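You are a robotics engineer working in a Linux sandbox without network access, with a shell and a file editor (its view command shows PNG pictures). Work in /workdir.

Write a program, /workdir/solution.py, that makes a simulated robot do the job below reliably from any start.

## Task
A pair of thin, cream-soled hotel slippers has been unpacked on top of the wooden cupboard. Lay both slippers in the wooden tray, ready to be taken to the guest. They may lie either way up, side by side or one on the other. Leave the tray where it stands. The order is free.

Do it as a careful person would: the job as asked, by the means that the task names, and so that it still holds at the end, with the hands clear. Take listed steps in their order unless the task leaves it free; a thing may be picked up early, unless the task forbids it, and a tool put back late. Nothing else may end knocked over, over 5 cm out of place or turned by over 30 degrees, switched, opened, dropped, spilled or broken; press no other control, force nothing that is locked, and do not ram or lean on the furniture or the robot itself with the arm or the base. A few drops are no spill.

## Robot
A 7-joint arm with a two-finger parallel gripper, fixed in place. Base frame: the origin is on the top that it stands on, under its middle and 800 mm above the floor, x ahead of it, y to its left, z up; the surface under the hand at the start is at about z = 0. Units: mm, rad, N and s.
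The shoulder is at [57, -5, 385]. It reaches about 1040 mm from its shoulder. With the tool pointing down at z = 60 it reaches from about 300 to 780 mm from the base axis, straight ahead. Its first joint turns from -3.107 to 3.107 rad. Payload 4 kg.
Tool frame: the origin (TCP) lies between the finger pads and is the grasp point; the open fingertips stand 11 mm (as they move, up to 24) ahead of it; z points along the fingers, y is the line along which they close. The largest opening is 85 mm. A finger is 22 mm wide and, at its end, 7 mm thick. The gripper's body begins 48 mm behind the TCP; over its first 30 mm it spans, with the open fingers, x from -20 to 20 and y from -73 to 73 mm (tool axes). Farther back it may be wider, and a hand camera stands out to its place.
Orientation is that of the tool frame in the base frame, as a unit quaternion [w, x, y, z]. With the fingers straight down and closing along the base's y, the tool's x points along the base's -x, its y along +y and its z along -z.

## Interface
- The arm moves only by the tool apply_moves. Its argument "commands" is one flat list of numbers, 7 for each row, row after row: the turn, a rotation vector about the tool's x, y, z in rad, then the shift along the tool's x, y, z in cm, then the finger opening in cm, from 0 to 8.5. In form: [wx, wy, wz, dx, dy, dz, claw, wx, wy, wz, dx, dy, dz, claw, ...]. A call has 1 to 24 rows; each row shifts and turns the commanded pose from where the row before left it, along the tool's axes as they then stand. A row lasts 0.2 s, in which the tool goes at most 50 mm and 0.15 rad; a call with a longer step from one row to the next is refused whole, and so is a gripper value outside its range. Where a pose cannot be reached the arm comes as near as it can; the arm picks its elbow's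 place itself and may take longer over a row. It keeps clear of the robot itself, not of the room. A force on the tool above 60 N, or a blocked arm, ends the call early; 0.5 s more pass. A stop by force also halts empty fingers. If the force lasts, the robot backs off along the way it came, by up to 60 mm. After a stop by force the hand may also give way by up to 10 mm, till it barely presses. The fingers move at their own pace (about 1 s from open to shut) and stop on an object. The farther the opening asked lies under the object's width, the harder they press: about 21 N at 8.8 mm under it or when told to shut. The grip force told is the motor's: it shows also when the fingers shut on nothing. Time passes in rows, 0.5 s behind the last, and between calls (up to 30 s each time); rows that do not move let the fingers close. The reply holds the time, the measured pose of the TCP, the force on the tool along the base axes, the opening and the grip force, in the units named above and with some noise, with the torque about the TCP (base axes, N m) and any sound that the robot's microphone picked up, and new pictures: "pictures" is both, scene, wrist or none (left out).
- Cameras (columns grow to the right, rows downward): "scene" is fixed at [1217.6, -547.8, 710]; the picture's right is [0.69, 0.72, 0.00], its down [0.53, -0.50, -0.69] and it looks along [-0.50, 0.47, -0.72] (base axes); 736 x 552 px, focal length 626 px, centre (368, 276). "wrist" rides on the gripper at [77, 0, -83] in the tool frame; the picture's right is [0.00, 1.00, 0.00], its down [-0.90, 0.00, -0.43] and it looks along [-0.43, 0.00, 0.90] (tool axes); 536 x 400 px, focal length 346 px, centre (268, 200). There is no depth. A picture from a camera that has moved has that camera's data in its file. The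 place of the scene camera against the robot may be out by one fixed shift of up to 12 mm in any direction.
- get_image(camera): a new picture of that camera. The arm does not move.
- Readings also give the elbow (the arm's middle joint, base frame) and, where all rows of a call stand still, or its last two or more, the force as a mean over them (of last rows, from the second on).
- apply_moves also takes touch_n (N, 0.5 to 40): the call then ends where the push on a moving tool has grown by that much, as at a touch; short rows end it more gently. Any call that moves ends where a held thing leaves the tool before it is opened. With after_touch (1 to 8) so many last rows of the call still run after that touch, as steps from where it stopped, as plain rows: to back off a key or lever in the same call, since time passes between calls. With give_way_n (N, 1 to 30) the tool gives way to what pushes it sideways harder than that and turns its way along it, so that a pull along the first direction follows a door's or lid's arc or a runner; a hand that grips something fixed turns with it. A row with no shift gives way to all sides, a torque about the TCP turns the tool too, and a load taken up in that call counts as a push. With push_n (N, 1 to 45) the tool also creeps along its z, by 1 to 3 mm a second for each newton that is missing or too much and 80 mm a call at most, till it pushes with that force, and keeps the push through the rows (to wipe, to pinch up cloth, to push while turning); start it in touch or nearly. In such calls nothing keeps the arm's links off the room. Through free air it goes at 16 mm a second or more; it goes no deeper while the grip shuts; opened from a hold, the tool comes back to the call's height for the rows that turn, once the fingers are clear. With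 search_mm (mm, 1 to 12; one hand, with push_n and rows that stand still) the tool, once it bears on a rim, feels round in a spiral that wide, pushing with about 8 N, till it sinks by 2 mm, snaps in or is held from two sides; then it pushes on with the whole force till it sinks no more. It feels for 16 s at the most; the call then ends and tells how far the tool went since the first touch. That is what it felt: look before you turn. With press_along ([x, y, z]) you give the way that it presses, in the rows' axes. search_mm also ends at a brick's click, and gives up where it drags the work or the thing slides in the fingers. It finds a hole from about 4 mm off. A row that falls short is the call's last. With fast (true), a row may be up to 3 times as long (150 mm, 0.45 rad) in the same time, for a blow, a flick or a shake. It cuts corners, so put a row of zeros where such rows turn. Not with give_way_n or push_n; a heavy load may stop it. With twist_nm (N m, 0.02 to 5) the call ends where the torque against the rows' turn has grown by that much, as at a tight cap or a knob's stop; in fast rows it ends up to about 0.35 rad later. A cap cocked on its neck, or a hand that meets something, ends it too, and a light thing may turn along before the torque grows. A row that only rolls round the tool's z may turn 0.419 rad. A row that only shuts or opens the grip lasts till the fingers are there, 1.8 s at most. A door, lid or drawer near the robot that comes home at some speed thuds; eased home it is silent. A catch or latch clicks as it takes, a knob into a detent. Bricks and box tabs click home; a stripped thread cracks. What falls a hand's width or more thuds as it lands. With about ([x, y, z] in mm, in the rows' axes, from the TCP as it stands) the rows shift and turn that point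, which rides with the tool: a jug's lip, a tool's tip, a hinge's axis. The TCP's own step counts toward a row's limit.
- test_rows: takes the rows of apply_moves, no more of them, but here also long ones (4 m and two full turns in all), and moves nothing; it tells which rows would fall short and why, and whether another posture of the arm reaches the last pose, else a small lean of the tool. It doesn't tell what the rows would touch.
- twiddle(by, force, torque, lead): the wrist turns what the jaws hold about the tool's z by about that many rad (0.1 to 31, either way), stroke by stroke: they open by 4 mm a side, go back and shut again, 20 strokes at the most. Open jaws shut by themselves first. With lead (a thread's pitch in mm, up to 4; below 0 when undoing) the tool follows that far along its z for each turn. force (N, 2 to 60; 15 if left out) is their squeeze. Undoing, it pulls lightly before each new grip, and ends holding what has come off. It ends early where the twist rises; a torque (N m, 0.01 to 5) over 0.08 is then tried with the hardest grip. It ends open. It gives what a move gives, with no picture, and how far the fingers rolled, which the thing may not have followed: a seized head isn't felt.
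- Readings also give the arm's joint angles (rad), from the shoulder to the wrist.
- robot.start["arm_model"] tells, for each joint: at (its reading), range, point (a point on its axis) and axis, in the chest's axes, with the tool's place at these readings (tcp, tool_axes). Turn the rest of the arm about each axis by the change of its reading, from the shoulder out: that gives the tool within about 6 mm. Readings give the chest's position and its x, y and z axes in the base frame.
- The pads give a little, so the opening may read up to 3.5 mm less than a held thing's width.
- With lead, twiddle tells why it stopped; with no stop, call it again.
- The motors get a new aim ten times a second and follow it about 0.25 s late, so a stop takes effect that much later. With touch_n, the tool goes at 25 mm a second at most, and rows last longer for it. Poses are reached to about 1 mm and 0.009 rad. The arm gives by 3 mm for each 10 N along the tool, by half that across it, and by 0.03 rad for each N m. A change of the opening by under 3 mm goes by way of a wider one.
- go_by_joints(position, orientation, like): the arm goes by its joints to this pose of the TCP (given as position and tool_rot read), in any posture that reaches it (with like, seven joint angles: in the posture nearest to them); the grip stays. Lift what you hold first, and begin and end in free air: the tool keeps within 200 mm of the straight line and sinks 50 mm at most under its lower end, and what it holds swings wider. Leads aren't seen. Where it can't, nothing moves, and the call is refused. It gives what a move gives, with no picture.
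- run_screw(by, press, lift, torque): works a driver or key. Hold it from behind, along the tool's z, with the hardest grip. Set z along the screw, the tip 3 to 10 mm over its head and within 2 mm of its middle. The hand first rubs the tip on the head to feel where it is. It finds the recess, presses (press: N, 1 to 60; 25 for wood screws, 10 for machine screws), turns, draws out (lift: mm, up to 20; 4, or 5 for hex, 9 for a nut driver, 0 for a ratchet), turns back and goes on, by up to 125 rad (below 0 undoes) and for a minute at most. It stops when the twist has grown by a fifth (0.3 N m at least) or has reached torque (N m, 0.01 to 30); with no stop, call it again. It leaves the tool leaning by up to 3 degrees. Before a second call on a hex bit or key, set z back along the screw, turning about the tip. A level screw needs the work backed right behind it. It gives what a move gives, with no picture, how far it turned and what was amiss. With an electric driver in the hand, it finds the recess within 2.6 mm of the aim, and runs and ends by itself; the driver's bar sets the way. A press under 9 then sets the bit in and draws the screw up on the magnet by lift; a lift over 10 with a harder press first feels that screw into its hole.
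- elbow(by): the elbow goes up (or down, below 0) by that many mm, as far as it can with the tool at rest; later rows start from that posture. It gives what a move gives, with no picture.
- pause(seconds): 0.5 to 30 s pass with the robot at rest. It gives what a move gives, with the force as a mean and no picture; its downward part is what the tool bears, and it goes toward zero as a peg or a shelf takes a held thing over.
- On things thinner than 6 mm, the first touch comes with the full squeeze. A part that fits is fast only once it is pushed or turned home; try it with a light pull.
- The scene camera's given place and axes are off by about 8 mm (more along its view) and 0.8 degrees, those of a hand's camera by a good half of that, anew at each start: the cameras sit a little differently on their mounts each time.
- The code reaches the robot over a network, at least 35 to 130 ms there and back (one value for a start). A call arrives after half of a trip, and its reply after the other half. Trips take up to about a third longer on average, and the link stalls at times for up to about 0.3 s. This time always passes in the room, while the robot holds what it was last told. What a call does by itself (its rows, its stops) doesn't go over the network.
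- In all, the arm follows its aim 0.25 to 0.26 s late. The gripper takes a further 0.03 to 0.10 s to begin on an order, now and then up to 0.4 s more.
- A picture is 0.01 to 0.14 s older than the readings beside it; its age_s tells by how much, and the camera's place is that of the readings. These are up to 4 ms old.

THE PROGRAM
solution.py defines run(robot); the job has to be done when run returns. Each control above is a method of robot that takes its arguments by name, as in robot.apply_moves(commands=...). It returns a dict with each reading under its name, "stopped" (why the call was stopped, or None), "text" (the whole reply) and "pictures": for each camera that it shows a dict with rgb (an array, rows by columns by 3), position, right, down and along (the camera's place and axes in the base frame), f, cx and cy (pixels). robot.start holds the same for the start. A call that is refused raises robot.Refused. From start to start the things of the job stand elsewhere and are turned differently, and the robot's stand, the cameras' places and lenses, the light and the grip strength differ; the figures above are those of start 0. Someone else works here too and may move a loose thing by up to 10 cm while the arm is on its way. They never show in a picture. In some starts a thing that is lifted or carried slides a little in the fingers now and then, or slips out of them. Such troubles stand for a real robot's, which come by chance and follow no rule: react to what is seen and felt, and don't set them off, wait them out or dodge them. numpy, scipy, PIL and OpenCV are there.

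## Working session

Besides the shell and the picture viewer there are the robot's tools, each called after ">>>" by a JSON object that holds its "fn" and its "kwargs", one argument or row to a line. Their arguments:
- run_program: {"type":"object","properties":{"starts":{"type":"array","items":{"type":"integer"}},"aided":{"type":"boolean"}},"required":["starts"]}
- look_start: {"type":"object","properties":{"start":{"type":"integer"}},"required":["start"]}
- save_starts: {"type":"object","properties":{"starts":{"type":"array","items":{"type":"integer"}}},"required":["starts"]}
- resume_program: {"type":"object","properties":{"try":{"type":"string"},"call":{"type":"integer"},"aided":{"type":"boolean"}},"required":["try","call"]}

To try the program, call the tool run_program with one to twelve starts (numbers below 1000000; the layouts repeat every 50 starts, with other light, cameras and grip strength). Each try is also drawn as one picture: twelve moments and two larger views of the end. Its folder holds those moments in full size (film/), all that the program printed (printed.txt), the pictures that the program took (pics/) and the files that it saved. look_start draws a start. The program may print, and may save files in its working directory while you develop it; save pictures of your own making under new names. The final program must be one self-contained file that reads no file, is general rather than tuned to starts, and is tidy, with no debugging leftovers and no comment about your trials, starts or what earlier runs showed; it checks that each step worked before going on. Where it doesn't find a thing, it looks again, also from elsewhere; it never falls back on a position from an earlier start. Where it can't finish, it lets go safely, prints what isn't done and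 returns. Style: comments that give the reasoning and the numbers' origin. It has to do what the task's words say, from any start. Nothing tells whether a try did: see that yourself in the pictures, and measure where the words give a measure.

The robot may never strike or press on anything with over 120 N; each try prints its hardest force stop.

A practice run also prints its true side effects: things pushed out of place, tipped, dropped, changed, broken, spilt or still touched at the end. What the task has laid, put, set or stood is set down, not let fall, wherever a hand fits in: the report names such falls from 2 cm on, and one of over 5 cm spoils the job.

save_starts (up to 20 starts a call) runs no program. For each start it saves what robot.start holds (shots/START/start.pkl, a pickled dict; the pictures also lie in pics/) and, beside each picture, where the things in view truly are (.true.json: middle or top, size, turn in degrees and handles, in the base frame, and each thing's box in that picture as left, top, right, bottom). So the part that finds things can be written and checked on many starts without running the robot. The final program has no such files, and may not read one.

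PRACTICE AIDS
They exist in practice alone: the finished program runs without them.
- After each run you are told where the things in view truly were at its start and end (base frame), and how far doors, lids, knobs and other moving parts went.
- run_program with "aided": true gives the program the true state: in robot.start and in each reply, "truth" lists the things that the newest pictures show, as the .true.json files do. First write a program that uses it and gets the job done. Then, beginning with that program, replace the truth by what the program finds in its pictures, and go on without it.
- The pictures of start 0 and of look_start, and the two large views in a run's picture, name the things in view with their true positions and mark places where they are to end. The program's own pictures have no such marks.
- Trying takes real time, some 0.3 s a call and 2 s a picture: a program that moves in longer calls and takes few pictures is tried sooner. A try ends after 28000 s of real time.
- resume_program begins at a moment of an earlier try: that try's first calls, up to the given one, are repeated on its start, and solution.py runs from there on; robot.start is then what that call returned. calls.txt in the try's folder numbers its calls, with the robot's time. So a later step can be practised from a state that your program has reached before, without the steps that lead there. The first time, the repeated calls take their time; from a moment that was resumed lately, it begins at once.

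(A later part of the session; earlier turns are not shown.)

```bash
cd /workdir && sed -n 1061,1615p solution.py
```

```text
                        + 30 * max(abs(joints[2]) - 0.8, 0))
        return worst


class Arm:
    """Moves the hand through poses and checks that it gets there."""

    def __init__(self, robot):
        self.robot, self.reply, self.opening = robot, robot.start, OPEN
        self.linkage = Linkage(robot.start)
        # The last joint tells which way round the hand is wound.
        self.aim = self.measured(bearing(np.array(self.reply["position"])) + self.reply["joint angles"][6])

    def measured(self, near):
        return pose_of(self.reply["position"], tool_axes(self.reply), near)

    def take_stock(self):
        """In free air: count on from where the hand is, so that the next move makes up for what it is off."""
        self.aim = self.measured(self.aim[3])

    def steps(self, poses, stride, turn):
        """The poses after each row on the way through these; a pose given twice is a row at rest."""
        result, here = [], self.aim
        for pose in poses:
            change = pose - here
            count = int(max(length(change[:3]) / stride, length(change[3:]) / turn)) + 1
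            result += list(np.linspace(here, pose, count + 1)[1:])
            here = pose
        return result

    def rows(self, steps):
        poses = np.array([self.aim, *steps])
        axes = Rotation.from_matrix(rotation(poses))
        back = axes[:-1].inv()
        return np.c_[(back * axes[1:]).as_rotvec(), back.apply(np.diff(poses[:, :3], axis=0)) / 10,
                     np.full(len(steps), self.opening / 10)].ravel().tolist()

    def can(self, poses):
        """Whether the robot finds that it can follow these poses without meeting itself or a limit."""
        steps = self.steps(poses, 400, 0.9)
        return len(steps) > 24 or not self.robot.test_rows(commands=self.rows(steps)).get("would fall short")

    def go(self, *poses, stride=46.0, turn=0.14, holding=False, **options):
        """Returns whether a touch ended the move early; any other early end is a Setback."""
        steps = self.steps(poses, stride, turn)
        while steps:
            now, steps = steps[:24], steps[24:]
            self.reply = self.robot.apply_moves(commands=self.rows(now), **options)
            before, self.aim = self.aim, now[-1]
            stopped = self.reply["stopped"] or ""
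            if stopped or "out of reach" in self.reply["text"]:
                self.aim = self.measured((before[3] + now[-1][3]) / 2)
                if "as much as was asked" in stopped:
                    return True
                if "left the tool" not in stopped or holding:
                    raise Setback(stopped or "a pose was out of reach")
                # Fingertips that leave a sole count as losing it. Nothing is amiss: go on from the nearest row.
                nearest = np.argmin([length((step - self.aim) * [1, 1, 1, 100, 100, 100]) for step in now])
                steps = self.steps([now[min(nearest + 1, len(now) - 1)]], stride, turn) + now[nearest + 2:] + steps
        if holding and not self.holds():
            raise Setback("the slipper slipped out")
        return False

    def grip(self, opening):
        self.opening = opening
        self.reply = self.robot.apply_moves(commands=self.rows([self.aim]))

    def holds(self):
        """Empty fingers reach the opening asked for, and then press with nothing."""
        return self.opening + 2 < self.reply["finger_gap"] and self.reply["grip_force"] > 6

    def take_postures(self, postures):
        """Through these postures with the tool staying where it is, as far as the robot finds a way."""
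        with contextlib.suppress(self.robot.Refused):
            for posture in postures:
                self.reply = self.robot.go_by_joints(position=self.reply["position"], orientation=self.reply["tool_rot"],
                                                     like=list(map(float, posture)))
                self.take_stock()

    def ready_shoulder(self, toward):
        """A shoulder that is turned round and bent backward works at its limits. It turns over with the arm upright."""
        if np.cos(self.reply["joint angles"][0] - bearing(self.aim)) < 0:
            self.go(upright_pose(toward), upright_pose(toward))
            self.take_postures([(toward, 0.1, 0, 1.5, 0, 1.55, 0)])

    def ready_wrist(self, toward):
        """Close to the base the wrist passes through straight, and may come out bent backward and near its limits.

        The arm would then swing its elbow about by itself. The wrist turns over with the hand in line with the forearm.
        """
        if self.reply["joint angles"][5] < 0:
            level = np.r_[SHOULDER[:2] + 650 * unit(toward), 715, toward, 1.3 * unit(toward)]
            self.go(upright_pose(toward), level, level)
            self.take_postures([(toward, 0.1, 0, 1.5, 0, 0.25, 0)])
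            self.go(upright_pose(toward), upright_pose(toward))

    def ready_elbow(self, poses, cupboard):
        """In free air: swing the elbow to where it will pass the room's wall on the way through these poses."""
        joints, steps = np.array(self.reply["joint angles"]), self.steps(poses, 46, 0.14)
        least, best = self.linkage.risk(joints, steps, cupboard) - 10, []
        for way in (1, -1):
            swing = []
            for posture in self.linkage.postures(joints, self.aim, way):
                swing = swing + [posture]
                if 2 * len(swing) >= least:
                    break
                risk = self.linkage.risk(posture, steps, cupboard) + 2 * len(swing)
                if risk < least:
                    least, best = risk, swing
        # The tool strays on the way between two postures, but by under 10 mm in hops this short.
        self.take_postures(best[::-2][::-1])


def upright_pose(toward):
    """The pose with the upper arm upright, the forearm level and the hand hanging down."""
    return np.r_[SHOULDER[:2] + 350 * unit(toward), 490, toward, 0, 0]


def view_pose(spot, height):
    """The pose that shows a spot from this height, a little above the picture's middle, clear of the fingers."""
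    turn = bearing(spot)
    for lean in np.radians(np.arange(0, 50, 2.5)):
        pose = np.r_[spot + unit(turn) * height * np.tan(np.radians(20.5) - lean), height, turn, lean * unit(turn)]
        pose[:3] -= rotation(pose) @ [77, 0, -83]
        if stretch(pose) < 680:
            break
    return pose


# ---------------------------------------------------------------- the job

class Job:
    def __init__(self, robot):
        self.robot, self.arm = robot, Arm(robot)
        self.shift, self.white = np.zeros(3), None
        self.cupboard = self.tray = None
        self.afar = None            # the tray's lie as the fixed camera last saw it
        self.in_tray = 0
        self.failed, self.just_slid = [], False
        self.felt_high = None       # where the fingertips last met a sole well above its seen height

    # ---- getting about

    def open_space(self, pose, margin=135.0):
        """A pose nearby where the hand can turn right round: clear of the stand, the column and the wall."""
        pose = raised(pose, CLEAR)
        pose[:2] += unit(bearing(pose)) * max(300 - length(pose[:2] - SHOULDER[:2]), 0)
        pose[:2] -= self.cupboard.across * self.cupboard.wall_side * max(margin - self.cupboard.wall_gap(pose), 0)
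        return leaned_into_reach(pose)

    def route(self, target, margin=135.0):
        here = self.arm.aim
        way = [leaned_into_reach(raised(here, HOVER))]
        if length(target[:2] - here[:2]) > 60 or abs(target[3] - here[3]) > 0.4:
            way += [self.open_space(here, margin), self.open_space(target, margin)]
        return way + [target]

    def sweep(self, *poses, then=(), stride=46.0, turn=0.14, **options):
        """A long move through free air, in parts, since the elbow drifts aside as the hand twists."""
        way = np.array([self.arm.aim, *self.arm.steps(poses, stride, turn)])
        twist = np.cumsum(np.abs(np.diff(way[:, 3] - bearing(way))))
        parts = np.split(way[1:], np.flatnonzero(np.diff(twist // 1.5)) + 1)
        for part in parts:
            self.arm.ready_elbow([*part, *(then if part is parts[-1] else ())], self.cupboard)
            if self.arm.go(*part, stride=stride, turn=turn, **options):
                return True
        return False

    def travel(self, target, then=(), margin=135.0):
        """Go there over everything, but only if the poses that are to follow can be reached too."""
        if not self.arm.can(self.route(target, margin) + list(then)):
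            raise OutOfReach("the arm can't get there")
        self.sweep(*self.route(target, margin), target, then=then)
        self.arm.ready_elbow(then, self.cupboard)
        self.arm.take_stock()

    # ---- looking

    def picture(self, camera):
        reply = self.robot.get_image(camera=camera)
        return {**self.arm.reply, **reply}

    def look(self):
        return View(self.picture("wrist"), "wrist", self.shift, self.white)

    def look_at(self, spot, height, margin=135.0):
        self.sweep(*self.route(view_pose(spot, height), margin))
        self.arm.go(view_pose(spot, height), view_pose(spot, height))
        self.arm.take_stock()
        return self.picture("wrist")

    def view_of(self, spot, height):
        return View(self.look_at(spot, height), "wrist", self.shift, self.white)

    def get_bearings(self):
        """Find the cupboard and the tray: roughly with the fixed camera, then from above with the hand's."""
        start = self.robot.start
        scene = View(start, "scene")
        self.cupboard = Cupboard([scene], heading(scene.eye - scene.axes[2] * scene.eye[2] / scene.axes[2, 2]))
        self.tray = self.afar = find_tray(self.cupboard, [scene])
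        # That camera places the wall only to some 40 mm, so the first moves keep well off it.
        self.arm.ready_shoulder(self.cupboard.open_side())
        far = self.cupboard.along * 750 if self.tray is None else self.tray[:2]
        spots = [(self.cupboard.along * 355, 435), (far, 520)]
        replies = [self.look_at(spot, height, margin=190) for spot, height in spots]
        self.shift = camera_shift([View(reply, "wrist") for reply in replies])
        self.white = View(replies[0], "wrist", self.shift).white
        views = [View(reply, "wrist", self.shift, self.white) for reply in replies]
        self.cupboard = Cupboard(views, self.cupboard.angle)
        return views

    def overview(self):
        self.afar = self.tray_from_afar()
        spots = [(self.cupboard.spot(355), 435), (self.tray[:2], 520)]
        spots.sort(key=lambda spot: length(spot[0] - self.arm.aim[:2]))
        return [self.view_of(*spot) for spot in spots]

    def survey(self, views):
        """The layout in these pictures; where something is missing, more are taken along the cupboard."""
        felt, self.felt_high = self.felt_high, None
        for distance in (600, 850, 1050, 420, None):
            tray = find_tray(self.cupboard, views)
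            if tray is not None:
                # A slipper that only just leans on the rim looks like a flat one, but feels different.
                self.tray, crossing = tray, rim_crossing(views, tray, otherwise=felt)
                if crossing is not None:
                    views = [self.view_of(crossing.mean(0), 400)] + views
                    crossing = rim_crossing(views, tray, otherwise=felt)
                outside, inside, perched = find_slippers(self.cupboard, views, tray, crossing)
                # One slipper may hide the other in the tray.
                astray = len(outside + perched)
                self.in_tray = min(max(len(inside), self.in_tray if inside else 0), 2 - astray)
                if astray + self.in_tray == 2 or distance is None:
                    return Layout(self.cupboard, tray, outside, inside, perched)
            if distance:
                views = views + [self.view_of(self.cupboard.spot(distance), 470)]
        return None

    def look_closely(self, layout, lie, height=0):
        """The slipper's state in a picture from just over it; a Setback if it no longer lies as surveyed."""
        if self.tray_change() is not None:
            raise Setback("the tray has been moved")
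        view = self.look()
        image = slipper_evidence(self.cupboard, view, layout.tray, "anywhere" if len(lie) == 6 else "outside")
        others = [state_of(other) for other in layout.others(lie)] + [state_of(other, FLOOR) for other in layout.inside]
        state = fit_slipper([view], without([view], [image], others), [state_of(lie)], (2, 2, 0, height, 0, 0))
        sole = view.sample(image, sole_at(np.vstack([OUTLINE * 0.85, OUTLINE * 0.4]), state))
        if length(state[:2] - lie[:2]) > 30 or sole.sum() < max(0.7 * np.abs(sole).sum(), 3):
            raise Setback("the slipper is not where it was")
        return view, state

    def tray_from_afar(self):
        return find_tray(self.cupboard, [View(self.picture("scene"), "scene")])

    def tray_change(self):
        """How the tray has moved since the fixed camera last saw it, or None. It tells a change to some 3 mm."""
        before, self.afar = self.afar, self.tray_from_afar()
        if before is None or self.afar is None:
            return None
        change = np.r_[self.afar[:2] - before[:2], wrap(2 * (self.afar[2] - before[2])) / 2]
        return change if length(change * [1, 1, 200]) > 10 else None

    # ---- picking up and laying down

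    def pick_and_lay(self, layout, lie, hold, grasp):
        lie, grasp = self.pick(layout, lie, grasp)
        trail = [grasp]
        try:
            there = self.lift(lie, hold, trail)
            for _ in range(3):
                place = layout.place(hold, self.arm.aim)
                if place is None:
                    raise Setback("there is no way into the tray")
                _, goal, pose = place
                self.carry(hold, there, goal, pose, trail)
                there, change = goal, self.tray_change()
                if change is None:
                    break
                self.tray = layout.tray + change
                layout = Layout(self.cupboard, self.tray, [], [other + change for other in layout.inside], [])
        except Setback:
            if self.arm.holds():
                # Heel first, a hanging toe trails harmlessly over everything.
                self.sweep(*trail[:0:-1], stride=22, turn=0.1, holding=True)
                self.set_down(layout, lie, grasp, run=30)
            raise
        self.arm.go(leaned_into_reach(raised(pose, HOVER + 20)), stride=15, holding=True)
        self.set_down(layout, goal, pose, run=130)
        self.in_tray += 1

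    def pick(self, layout, lie, pose):
        """Returns the slipper's lie as it was found from close by, and the pose in which it is held."""
        arm, surveyed = self.arm, state_of(lie)
        forward, _, normal = sole_axes(surveyed)
        entry = shifted(pose, -WEDGE * forward)
        self.travel(shifted(entry, 88 * normal), then=[entry, pose, leaned_into_reach(raised(pose, HOVER))])
        _, state = self.look_closely(layout, lie, height=2)
        # A flat slipper is held from the top itself, unless its heel stands up past the middle of the pads.
        rise = state[3] - surveyed[3]
        pose = moved(pose, state[:2] - lie[:2], rise if len(lie) == 6 else max(rise - 20, 0))
        entry = shifted(pose, -WEDGE * forward)
        if len(lie) == 6:
            entry, pose = (moved(on, up=min(layout.sunk(on, lie), 10)) for on in (entry, pose))
        arm.go(shifted(entry, 88 * normal))
        # The pads of a tilted hand reach up to 8 mm deeper.
        over = shifted(entry, (22 if len(lie) == 6 else 14) * normal)
        if arm.go(shifted(over, 2 * normal), touch_n=6):
            raise Setback("the hand met something over the heel")
        arm.take_stock()
        arm.go(over, over)
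        for _ in range(2):
            # The arm may stop 4 mm short, and a hold that shallow lets the toe swing down: so feel for the top.
            arm.go(shifted(entry, -6 * normal), stride=2.6, touch_n=4)
            if (arm.reply["position"] - entry[:3]) @ normal < (6 if len(lie) == 6 else 2):
                break
            # A slipper that lies right side up shows only its insole, and its heel reaches 8 mm farther than that.
            entry = shifted(entry, -10 * forward)
            arm.go(over)
            if arm.go(shifted(over, -10 * forward), touch_n=3):
                raise Setback("the hand met something behind the heel")
        else:
            raise Setback("a finger came down on the slipper")
        # Sliding up the heel's taper centres the slipper between the fingers.
        arm.go(shifted(pose, normal), shifted(pose, -normal), stride=5)
        arm.grip(SQUEEZE)
        if not arm.holds():
            raise Setback("the fingers did not catch the heel")
        return state[:3], pose

    def toe_height(self, lie):
        """How high the held slipper's toe hangs, as the hand's camera sees it."""
        view = self.look()
        state = fit_held(view, view.tcp + 8 * view.tool[:, 2], lie[2])
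        return state[3] + HALF_LENGTH * np.sin(state[4])

    def carrying(self, lies, hold, turns):
        """Poses that carry a slipper over these lies, tipped up by the 12 degrees that its toe sags."""
        forward = unit(lies[..., 2])
        poses = on_tips(lies[..., :2] + HEEL_HOLD * forward, turns, (hold[0] + np.radians(12)) * forward, OPEN, 0)
        poses[..., 2] = CARRY
        return off_the_wall(self.cupboard, poses)

    def lift(self, lie, hold, trail):
        """Up to carrying height; a toe under the stand's plate is drawn out before it leaves the top."""
        arm, grasp = self.arm, trail[0]
        arm.go(moved(grasp, up=22), stride=6, holding=True)
        away = unit(heading(lie[:2] - np.clip(lie[:2], PLATE_LOW[:2], PLATE_HIGH[:2])))
        away *= max(20 - plate_gap(laid(OUTLINE[OUTLINE[:, 0] > 0], lie)).min(), 0)
        lie = lie + np.r_[away, 0]
        low = raised(arm.aim, HOVER - 20)
        way = [*leaned_into_reach([low, moved(low, away)]), self.carrying(lie, hold, grasp[3])]
        arm.go(*way[:2], stride=15, turn=0.06, holding=True)
        self.sweep(way[2], stride=15, turn=0.06, holding=True)
        trail += way
        # It has to clear the tray's handles, and sags by some 25 mm more than its visible part tells.
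        if self.toe_height(lie) < HANDLE + 40:
            raise Setback("the slipper has swung down between the fingers")
        return lie

    def turning_lie(self, turn):
        """Over the top's middle, with the heel and so the hand kept 430 mm from the base and off the room's wall."""
        top, forward = self.cupboard, unit(turn)
        wallward = top.wall_side * top.across
        middle = top.spot(430 - HEEL_HOLD * max(forward @ top.along, 0))
        return np.r_[middle + 50 * min(forward @ wallward, 0) * wallward, turn]

    def carry(self, hold, lie, goal, pose, trail):
        """The slipper turns about its own middle, over the middle of the top, so a slip leaves it up here."""
        arm = self.arm
        turn = pose[3] - arm.aim[3]
        way = [lie, np.r_[goal[:2], lie[2] + turn]]
        if abs(turn) > 0.5:
            way[1:1] = [self.turning_lie(lie[2] + share * turn) for share in (0.1, 0.3, 0.5, 0.7, 0.9)]
        lies = np.vstack([np.linspace(a, b, int(max(length(b[:2] - a[:2]) / 30, abs(b[2] - a[2]) / 0.13)) + 2)[1:]
                          for a, b in zip(way, way[1:])])
        poses = self.carrying(lies, hold, arm.aim[3] + lies[:, 2] - lie[2])
        # The tray slides at 3 N, so near it a toe that sinks on the way must stop the hand at less.
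        near = np.logical_or.accumulate(tray_gap(self.tray, laid(OUTLINE[OUTLINE[:, 0] > 0], lies)).min(-1) < 30)
        try:
            self.sweep(*poses[~near], stride=25, turn=0.1, holding=True)
            if self.sweep(*poses[near], then=[pose], touch_n=2.5, holding=True):
                raise Setback("the slipper brushed against something")
        finally:
            trail += list(poses[:np.argmin(length((poses - arm.aim) * [1, 1, 1, 100, 0, 0]))])
        arm.take_stock()

    def set_down(self, layout, lie, pose, run):
        """Lower the heel till it is borne, open, and make sure that the slipper stays behind.

        If it does not, it is drawn heel first by up to `run` mm, till the tray's wall strips it off.
        """
        arm = self.arm
        # The shut fingertips stand 4 mm farther out than the open ones that the pose is for.
        touched = arm.go(moved(pose, up=6), stride=5, touch_n=3, holding=True)
        if touched and arm.reply["position"][2] > pose[2] + 30:
            # The toe has landed and has to slide on a little.
            touched = arm.go(moved(pose, up=6), stride=5, touch_n=5, holding=True)
        if touched:
            arm.go(moved(arm.aim, up=2))
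        low = arm.aim
        for distance in (14, run, run, run):
            arm.grip(OPEN)
            # Backing toward the heel's narrow end frees a slipper that is wedged between the open fingers.
            backs = np.linspace(low, moved(low, -distance * unit(lie[2]), 2), distance // 2 + 1)
            free = (layout.room(backs, OPEN) > 2) & (stretch(backs) < 730)
            back = backs[np.logical_and.accumulate(free[1:]).sum()]
            arm.go(back, moved(back, up=28), stride=7)
            arm.grip(SQUEEZE)
            if not arm.holds():
                return arm.grip(OPEN)
            arm.go(back, low, stride=5, touch_n=3)
        arm.grip(OPEN)
        raise Stuck("a slipper sticks between the open fingers, and would fall if the hand left")

    # ---- sliding

    def press(self, pose, force):
        """Down onto the sole, then on by what the arm gives under that force (2.3 N a mm).

        Returns the height, against the planned pose, at which the fingertips touch.
        """
        arm = self.arm
        if not arm.go(moved(pose, up=14), touch_n=4):
            arm.take_stock()
            arm.go(moved(pose, up=-9), stride=2, touch_n=4)
        level = arm.reply["position"][2] - pose[2]
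        if level >= 14:
            self.felt_high = finger_spots(pose, TIPS).mean(0)[None, :2]
        if not -8.5 < level < 14:
            raise Setback("the fingertips did not find the sole")
        arm.go(moved(pose, up=level - force / 2.3))
        return level

    def slide(self, layout, lie, poses):
        arm = self.arm
        self.travel(leaned_into_reach(moved(poses[0], up=80)), then=poses[::2])
        self.look_closely(layout, lie)
        arm.grip(TIPS)
        level = self.press(poses[0], 9)
        arm.go(*[moved(pose, up=level - 9 / 2.3) for pose in poses], stride=9, turn=0.07)
        arm.go(moved(poses[-1], up=level + 30), stride=8)

    def pull(self, layout, lie, stop, strokes):
        arm = self.arm
        out = -unit(stop[3])
        # From here the camera looks straight down the tray's wall, whatever height that is lifted to.
        self.travel(leaned_into_reach(raised(moved(stop, 40 * out), HOVER + 30)), then=[raised(stop, HOVER), *strokes[0]])
        view, _ = self.look_closely(layout, lie)
        tray = fit_tray([view], layout.tray, layout.tray_lift, (2, 2, 0))
        change = tray[:2] - layout.tray[:2]
        if length(change) > 18:
            raise Setback("the tray is not where it was")
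        arm.grip(TIPS)
        arm.go(leaned_into_reach(raised(moved(strokes[0][0], change + 5 * out), HOVER + 10)))
        level = None
        for start, end in strokes:
            start, end = moved(start, change), moved(end, change)
            if level is None:
                level = self.press(moved(start, 3 * out), 0)
            # At 16 N the fingers' hold on the sole is well over the pinch; the arm gives 8 mm sideways.
            arm.go(moved(start, out, level), moved(start, out, level - 7), moved(end, 8 * out, level - 7), stride=6)
            arm.go(moved(end, 4 * out, level + 7), stride=5)
            arm.go(moved(start, -4 * out, level + 7), moved(start, -4 * out, level + 7), stride=5)
            arm.go(moved(start, 2 * out, level + 7))
        arm.go(moved(arm.aim, 6 * out))

    # ---- deciding

    def options(self, layout):
        """What can be done next, as (step, slipper, details, the pose that tells it from others), most direct first."""
        def slides(lies, spare, limit=np.inf):
            found = [(cost, lie, poses) for lie in lies for cost, poses in layout.slides(lie, spare, limit)]
            return [(self.slide, lie, (poses,), poses[-1]) for _, lie, poses in sorted(found, key=first)]

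        for state in layout.perched:
            ways = [[(self.pick_and_lay, state, (hold, pose), pose) for _, hold, pose in layout.perched_picks(state)],
                    [(self.slide, state, (poses,), poses[0]) for _, poses in layout.perched_slides(state)]]
            # One that is rolled by over 20 degrees leaves the lower finger no room to get a hold.
            yield from itertools.chain(*(ways if abs(state[5]) < np.radians(20) else ways[::-1]))
        # The pictures leave 6 mm of doubt about whether the tray stands on a slipper.
        free = [lie for lie in layout.outside if layout.under_tray(lie) < -6]
        caught = [lie for lie in layout.outside if layout.under_tray(lie) >= -6]
        picks = sorted(((cost, lie, hold, pose) for lie in layout.outside
                        for cost, hold, pose in layout.picks(lie, layout.others(lie))), key=first)
        if picks and not self.just_slid:
            yield from slides([lie for lie in free if lie is picks[0][1]], 8, picks[0][0] - 15)
        for _, lie, hold, pose in picks:
            yield self.pick_and_lay, lie, (hold, pose), pose
        yield from slides(free, 8)
        pulls = [(*option, lie) for lie in caught for option in layout.pulls(lie)]
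        for _, stop, strokes, lie in sorted(pulls, key=first)[:12]:
            yield self.pull, lie, (stop, strokes), stop
        yield from slides(free, 2)
        loose = [lie for lie in caught if layout.under_tray(lie) < 3]
        yield from slides(loose, 2)
        yield from ((self.slide, lie, (poses,), poses[-1]) for lie in free + loose for poses in layout.winding_slides(lie))

    def advance(self, layout):
        """Do the first step that the arm can reach and that has not failed twice; False if there is none."""
        self.arm.ready_wrist(self.cupboard.open_side())
        for step, lie, details, pose in self.options(layout):
            if sum(length((pose - old) * [1, 1, 1, 100, 200, 200]) < 20 for old in self.failed) >= 2:
                continue
            self.just_slid = step == self.slide
            try:
                step(layout, lie, *details)
            except OutOfReach:
                continue
            except Setback as setback:
                print(f"Trying again: {setback}.")
                self.failed.append(pose)
            return True
        return False

    def withdraw(self):
        arm = self.arm
        if arm.opening == SQUEEZE:
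            if arm.holds():
                arm.go(np.r_[arm.aim[:2], 15, arm.aim[3:]], stride=5, touch_n=3)
            arm.grip(OPEN)
        arm.go(leaned_into_reach(raised(arm.aim, HOVER + 10)), stride=25)
        arm.take_stock()
        if arm.opening != OPEN:
            arm.grip(OPEN)

    def run(self):
        layout, mishaps = None, 0
        for _ in range(24):
            try:
                self.withdraw()
                layout = None
                layout = self.survey(self.get_bearings() if self.white is None or self.tray is None else self.overview())
                if layout is None or not layout.outside + layout.perched or not self.advance(layout):
                    break
            except Stuck as stuck:
                return print(f"Not done: {stuck}.")
            except (Setback, self.robot.Refused) as setback:
                print(f"Setback: {setback}")
                mishaps += 1
                if mishaps > 5:
                    break
        with contextlib.suppress(Setback, self.robot.Refused):
            self.withdraw()
        if layout is None:
            print("Not done: the tray was not found, so the slippers may not be in it.")
        elif layout.outside + layout.perched:
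            print(f"Not done: {len(layout.outside + layout.perched)} slipper(s) not yet in the tray.")
        elif self.in_tray < 2:
            print(f"Not done: {2 - self.in_tray} slipper(s) not found.")
        else:
            print("Both slippers lie in the tray.")


def run(robot):
    Job(robot).run()
```

```bash
cd /workdir && cp solution.py dev/solution_v061.py && rm -rf src_v061 && cp -r src src_v061 && md5sum solution.py
```

```text
f9fda4c712bc8833887d2ec218db1d23  solution.py
```

>>> {"fn": "run_program", "kwargs": {
  "starts": [358,386,397,366,379,390,396,365,350,351,352,353]
}}

```text
start 358: the program ran to its end; ended at 322 s after 185 calls; force stops 0; side effects: none; picture: runs/061_start358/film.png
truly, at the start (base frame, mm): grey-edged slipper middle [307.0, -44.0, 6.0]; tea tray top [515.0, 58.0, 14.0], turned -97.0 degrees; grey-edged slipper middle [284.0, 114.0, 6.0]
truly, at the end (base frame, mm): grey-edged slipper middle [536.0, 64.0, 19.0]; tea tray top [514.0, 62.0, 9.0], turned -97.0 degrees; grey-edged slipper middle [487.0, 119.0, 15.0]; wooden tray middle [514.0, 62.0, 31.0], turned -97.0 degrees
truly, parts that move: top amenity cupboard drawer slides from 0 (shut) to 308 (open) mm: 0 at the start, 0 to 0 on the way, 0 at the end; middle amenity cupboard drawer slides from 0 (shut) to 308 (open) mm: 0 at the start, 0 to 0 on the way, 0 at the end; left amenity cupboard door turns from 0 (shut) to 108 (open) degrees: 0 at the start, 0 to 0 on the way, 0 at the end
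Both slippers lie in the tray.

start 386: the program ran to its end; ended at 456 s after 265 calls; force stops 0; side effects: none; picture: runs/061_start386/film.png
truly, at the start (base frame, mm): grey-edged slipper middle [339.0, -91.0, 6.0]; tea tray top [564.0, -45.0, 14.0], turned 177.0 degrees; grey-edged slipper middle [352.0, 65.0, 6.0]; wooden tray middle [564.0, -45.0, 36.0], turned 177.0 degrees
truly, at the end (base frame, mm): grey-edged slipper middle [490.0, -82.0, 15.0]; tea tray top [543.0, -54.0, 9.0], turned 180.0 degrees; grey-edged slipper middle [540.0, -29.0, 20.0]; wooden tray middle [543.0, -54.0, 31.0], turned 180.0 degrees
truly, parts that move: top amenity cupboard drawer slides from 0 (shut) to 308 (open) mm: 0 at the start, 0 to 0 on the way, 0 at the end; left amenity cupboard door turns from 0 (shut) to 108 (open) degrees: 0 at the start, 0 to 0 on the way, 0 at the end; middle amenity cupboard drawer slides from 0 (shut) to 308 (open) mm: 0 at the start, 0 to 0 on the way, 0 at the end
Both slippers lie in the tray.

start 397: the program ran to its end; ended at 280 s after 158 calls; force stops 0; side effects: none; picture: runs/061_start397/film.png
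truly, at the start (base frame, mm): grey-edged slipper middle [269.0, -33.0, 6.0]; tea tray top [553.0, 53.0, 12.0], turned 136.0 degrees; grey-edged slipper middle [181.0, 108.0, 6.0]; wooden tray middle [553.0, 53.0, 34.0], turned 136.0 degrees
truly, at the end (base frame, mm): grey-edged slipper middle [556.0, 58.0, 15.0]; tea tray top [556.0, 52.0, 9.0], turned 136.0 degrees; grey-edged slipper middle [535.0, 34.0, 23.0]; wooden tray middle [556.0, 52.0, 31.0], turned 136.0 degrees
truly, parts that move: top amenity cupboard drawer slides from 0 (shut) to 308 (open) mm: 0 at the start, 0 to 0 on the way, 0 at the end; left amenity cupboard door turns from 0 (shut) to 108 (open) degrees: 0 at the start, 0 to 0 on the way, 0 at the end
Both slippers lie in the tray.

start 366: the program ran to its end; ended at 325 s after 184 calls; force stops 0; side effects: none; picture: runs/061_start366/film.png
truly, at the start (base frame, mm): grey-edged slipper middle [391.0, -82.0, 6.0]; tea tray top [608.0, 46.0, 14.0], turned -139.0 degrees; grey-edged slipper middle [264.0, 70.0, 6.0]
truly, at the end (base frame, mm): grey-edged slipper middle [618.0, 17.0, 21.0]; tea tray top [602.0, 37.0, 9.0], turned -141.0 degrees; grey-edged slipper middle [588.0, 68.0, 15.0]; wooden tray middle [602.0, 37.0, 31.0], turned -141.0 degrees
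truly, parts that move: top amenity cupboard drawer slides from 0 (shut) to 308 (open) mm: 0 at the start, 0 to 0 on the way, 0 at the end; middle amenity cupboard drawer slides from 0 (shut) to 308 (open) mm: 0 at the start, 0 to 0 on the way, 0 at the end; left amenity cupboard door turns from 0 (shut) to 108 (open) degrees: 0 at the start, 0 to 0 on the way, 0 at the end
Both slippers lie in the tray.

start 379: the program ran to its end; ended at 270 s after 143 calls; force stops 0; side effects: none; picture: runs/061_start379/film.png
truly, at the start (base frame, mm): grey-edged slipper middle [340.0, -5.0, 6.0]; tea tray top [642.0, -7.0, 13.0], turned 168.0 degrees; grey-edged slipper middle [280.0, 113.0, 6.0]; wooden tray middle [643.0, -7.0, 35.0], turned 168.0 degrees
truly, at the end (base frame, mm): grey-edged slipper middle [683.0, -31.0, 22.0]; tea tray top [638.0, -6.0, 9.0], turned 169.0 degrees; grey-edged slipper middle [588.0, 12.0, 15.0]; wooden tray middle [638.0, -6.0, 31.0], turned 169.0 degrees
truly, parts that move: top amenity cupboard drawer slides from 0 (shut) to 308 (open) mm: 0 at the start, 0 to 0 on the way, 0 at the end; left amenity cupboard door turns from 0 (shut) to 108 (open) degrees: 0 at the start, 0 to 0 on the way, 0 at the end; middle amenity cupboard drawer slides from 0 (shut) to 308 (open) mm: 0 at the start, 0 to 0 on the way, 0 at the end
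Both slippers lie in the tray.

start 390: the program ran to its end; ended at 258 s after 143 calls; force stops 0; side effects: none; picture: runs/061_start390/film.png
truly, at the start (base frame, mm): grey-edged slipper middle [334.0, 32.0, 6.0]; tea tray top [614.0, 125.0, 13.0], turned 7.0 degrees; grey-edged slipper middle [160.0, 103.0, 8.0]; wooden tray middle [615.0, 125.0, 35.0], turned 7.0 degrees
truly, at the end (base frame, mm): grey-edged slipper middle [651.0, 137.0, 23.0]; tea tray top [614.0, 127.0, 9.0], turned 7.0 degrees; grey-edged slipper middle [585.0, 145.0, 15.0]; wooden tray middle [614.0, 127.0, 31.0], turned 7.0 degrees
truly, parts that move: top amenity cupboard drawer slides from 0 (shut) to 308 (open) mm: 0 at the start, 0 to 0 on the way, 0 at the end; left amenity cupboard door turns from 0 (shut) to 108 (open) degrees: 0 at the start, 0 to 0 on the way, 0 at the end; middle amenity cupboard drawer slides from 0 (shut) to 308 (open) mm: 0 at the start, 0 to 0 on the way, 0 at the end
Both slippers lie in the tray.

start 396: the program ran to its end; ended at 241 s after 132 calls; force stops 0; side effects: none; picture: runs/061_start396/film.png
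truly, at the start (base frame, mm): grey-edged slipper middle [369.0, -30.0, 6.0]; tea tray top [629.0, 43.0, 13.0], turned 124.0 degrees; grey-edged slipper middle [302.0, 126.0, 6.0]; wooden tray middle [629.0, 43.0, 35.0], turned 124.0 degrees
truly, at the end (base frame, mm): grey-edged slipper middle [619.0, 41.0, 15.0]; tea tray top [618.0, 33.0, 9.0], turned 126.0 degrees; grey-edged slipper middle [599.0, 24.0, 23.0]; wooden tray middle [618.0, 33.0, 31.0], turned 126.0 degrees
truly, parts that move: top amenity cupboard drawer slides from 0 (shut) to 308 (open) mm: 0 at the start, 0 to 0 on the way, 0 at the end; left amenity cupboard door turns from 0 (shut) to 108 (open) degrees: 0 at the start, 0 to 0 on the way, 0 at the end
Both slippers lie in the tray.

start 365: the program ran to its end; ended at 271 s after 145 calls; force stops 0; side effects: none; picture: runs/061_start365/film.png
truly, at the start (base frame, mm): grey-edged slipper middle [310.0, -30.0, 6.0]; tea tray top [630.0, -18.0, 13.0], turned 161.0 degrees; grey-edged slipper middle [290.0, 122.0, 6.0]; wooden tray middle [631.0, -19.0, 35.0], turned 161.0 degrees
truly, at the end (base frame, mm): grey-edged slipper middle [649.0, 0.0, 23.0]; tea tray top [630.0, -18.0, 9.0], turned 159.0 degrees; grey-edged slipper middle [583.0, 3.0, 15.0]; wooden tray middle [630.0, -18.0, 31.0], turned 159.0 degrees
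truly, parts that move: top amenity cupboard drawer slides from 0 (shut) to 308 (open) mm: 0 at the start, 0 to 0 on the way, 0 at the end; middle amenity cupboard drawer slides from 0 (shut) to 308 (open) mm: 0 at the start, 0 to 0 on the way, 0 at the end
Both slippers lie in the tray.

start 350: the program ran to its end; ended at 163 s after 75 calls; force stops 0; side effects: none; picture: runs/061_start350/film.png
truly, at the start (base frame, mm): grey-edged slipper middle [312.0, -78.0, 6.0]; tea tray top [879.0, 2.0, 9.0], turned 135.0 degrees; grey-edged slipper middle [308.0, 69.0, 6.0]
truly, at the end (base frame, mm): grey-edged slipper middle [871.0, -18.0, 25.0]; tea tray top [879.0, 2.0, 9.0], turned 135.0 degrees; grey-edged slipper middle [859.0, -23.0, 15.0]
truly, parts that move: top amenity cupboard drawer slides from 0 (shut) to 308 (open) mm: 0 at the start, 0 to 0 on the way, 0 at the end; middle amenity cupboard drawer slides from 0 (shut) to 308 (open) mm: 0 at the start, 0 to 0 on the way, 0 at the end; left amenity cupboard door turns from 0 (shut) to 108 (open) degrees: 0 at the start, 0 to 0 on the way, 0 at the end
Both slippers lie in the tray.

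start 351: the program ran to its end; ended at 194 s after 94 calls; force stops 0; side effects: none; picture: runs/061_start351/film.png
truly, at the start (base frame, mm): grey-edged slipper middle [362.0, -28.0, 6.0]; tea tray top [934.0, 90.0, 9.0], turned 20.0 degrees; grey-edged slipper middle [358.0, 119.0, 6.0]
truly, at the end (base frame, mm): grey-edged slipper middle [939.0, 75.0, 22.0]; tea tray top [934.0, 90.0, 9.0], turned 19.0 degrees; grey-edged slipper middle [924.0, 123.0, 15.0]
truly, parts that move: top amenity cupboard drawer slides from 0 (shut) to 308 (open) mm: 0 at the start, 0 to 0 on the way, 0 at the end; middle amenity cupboard drawer slides from 0 (shut) to 308 (open) mm: 0 at the start, 0 to 0 on the way, 0 at the end
Both slippers lie in the tray.

start 352: the program ran to its end; ended at 146 s after 71 calls; force stops 0; side effects: none; picture: runs/061_start352/film.png
truly, at the start (base frame, mm): grey-edged slipper middle [312.0, -28.0, 6.0]; tea tray top [686.0, 28.0, 9.0], turned -4.0 degrees; grey-edged slipper middle [308.0, 119.0, 6.0]; wooden tray middle [686.0, 28.0, 31.0], turned -4.0 degrees
truly, at the end (base frame, mm): grey-edged slipper middle [732.0, 31.0, 23.0]; tea tray top [686.0, 28.0, 9.0], turned -4.0 degrees; grey-edged slipper middle [639.0, 37.0, 15.0]; wooden tray middle [686.0, 28.0, 31.0], turned -4.0 degrees
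truly, parts that move: top amenity cupboard drawer slides from 0 (shut) to 308 (open) mm: 0 at the start, 0 to 0 on the way, 0 at the end; middle amenity cupboard drawer slides from 0 (shut) to 308 (open) mm: 0 at the start, 0 to 0 on the way, 0 at the end; left amenity cupboard door turns from 0 (shut) to 108 (open) degrees: 0 at the start, 0 to 0 on the way, 0 at the end
Both slippers lie in the tray.

start 353: the program ran to its end; ended at 191 s after 93 calls; force stops 0; side effects: none; picture: runs/061_start353/film.png
truly, at the start (base frame, mm): grey-edged slipper middle [362.0, -28.0, 6.0]; tea tray top [875.0, -11.0, 9.0], turned 169.0 degrees; grey-edged slipper middle [358.0, 119.0, 6.0]
truly, at the end (base frame, mm): grey-edged slipper middle [891.0, -46.0, 22.0]; tea tray top [875.0, -11.0, 9.0], turned 169.0 degrees; grey-edged slipper middle [876.0, 7.0, 15.0]
truly, parts that move: top amenity cupboard drawer slides from 0 (shut) to 308 (open) mm: 0 at the start, 0 to 0 on the way, 0 at the end
Both slippers lie in the tray.
```

```bash
cd /workdir && cat dev/ends.py && python3 dev/ends.py 061 && ls ends_061.png
```

```text
import sys,glob
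from PIL import Image, ImageDraw
fs=sorted(glob.glob(f'runs/{sys.argv[1]}_*/film.png'))
W,H=534,400
m=Image.new('RGB',(W*4,H*((len(fs)+3)//4)))
for i,f in enumerate(fs):
    im=Image.open(f).convert('RGB').crop((53,600,587,1000)); ImageDraw.Draw(im).text((5,385),f.split('/')[1],fill=(255,255,0))
    m.paste(im,(W*(i%4),H*(i//4)))
m.save(f'ends_{sys.argv[1]}.png')
ends_061.png
```

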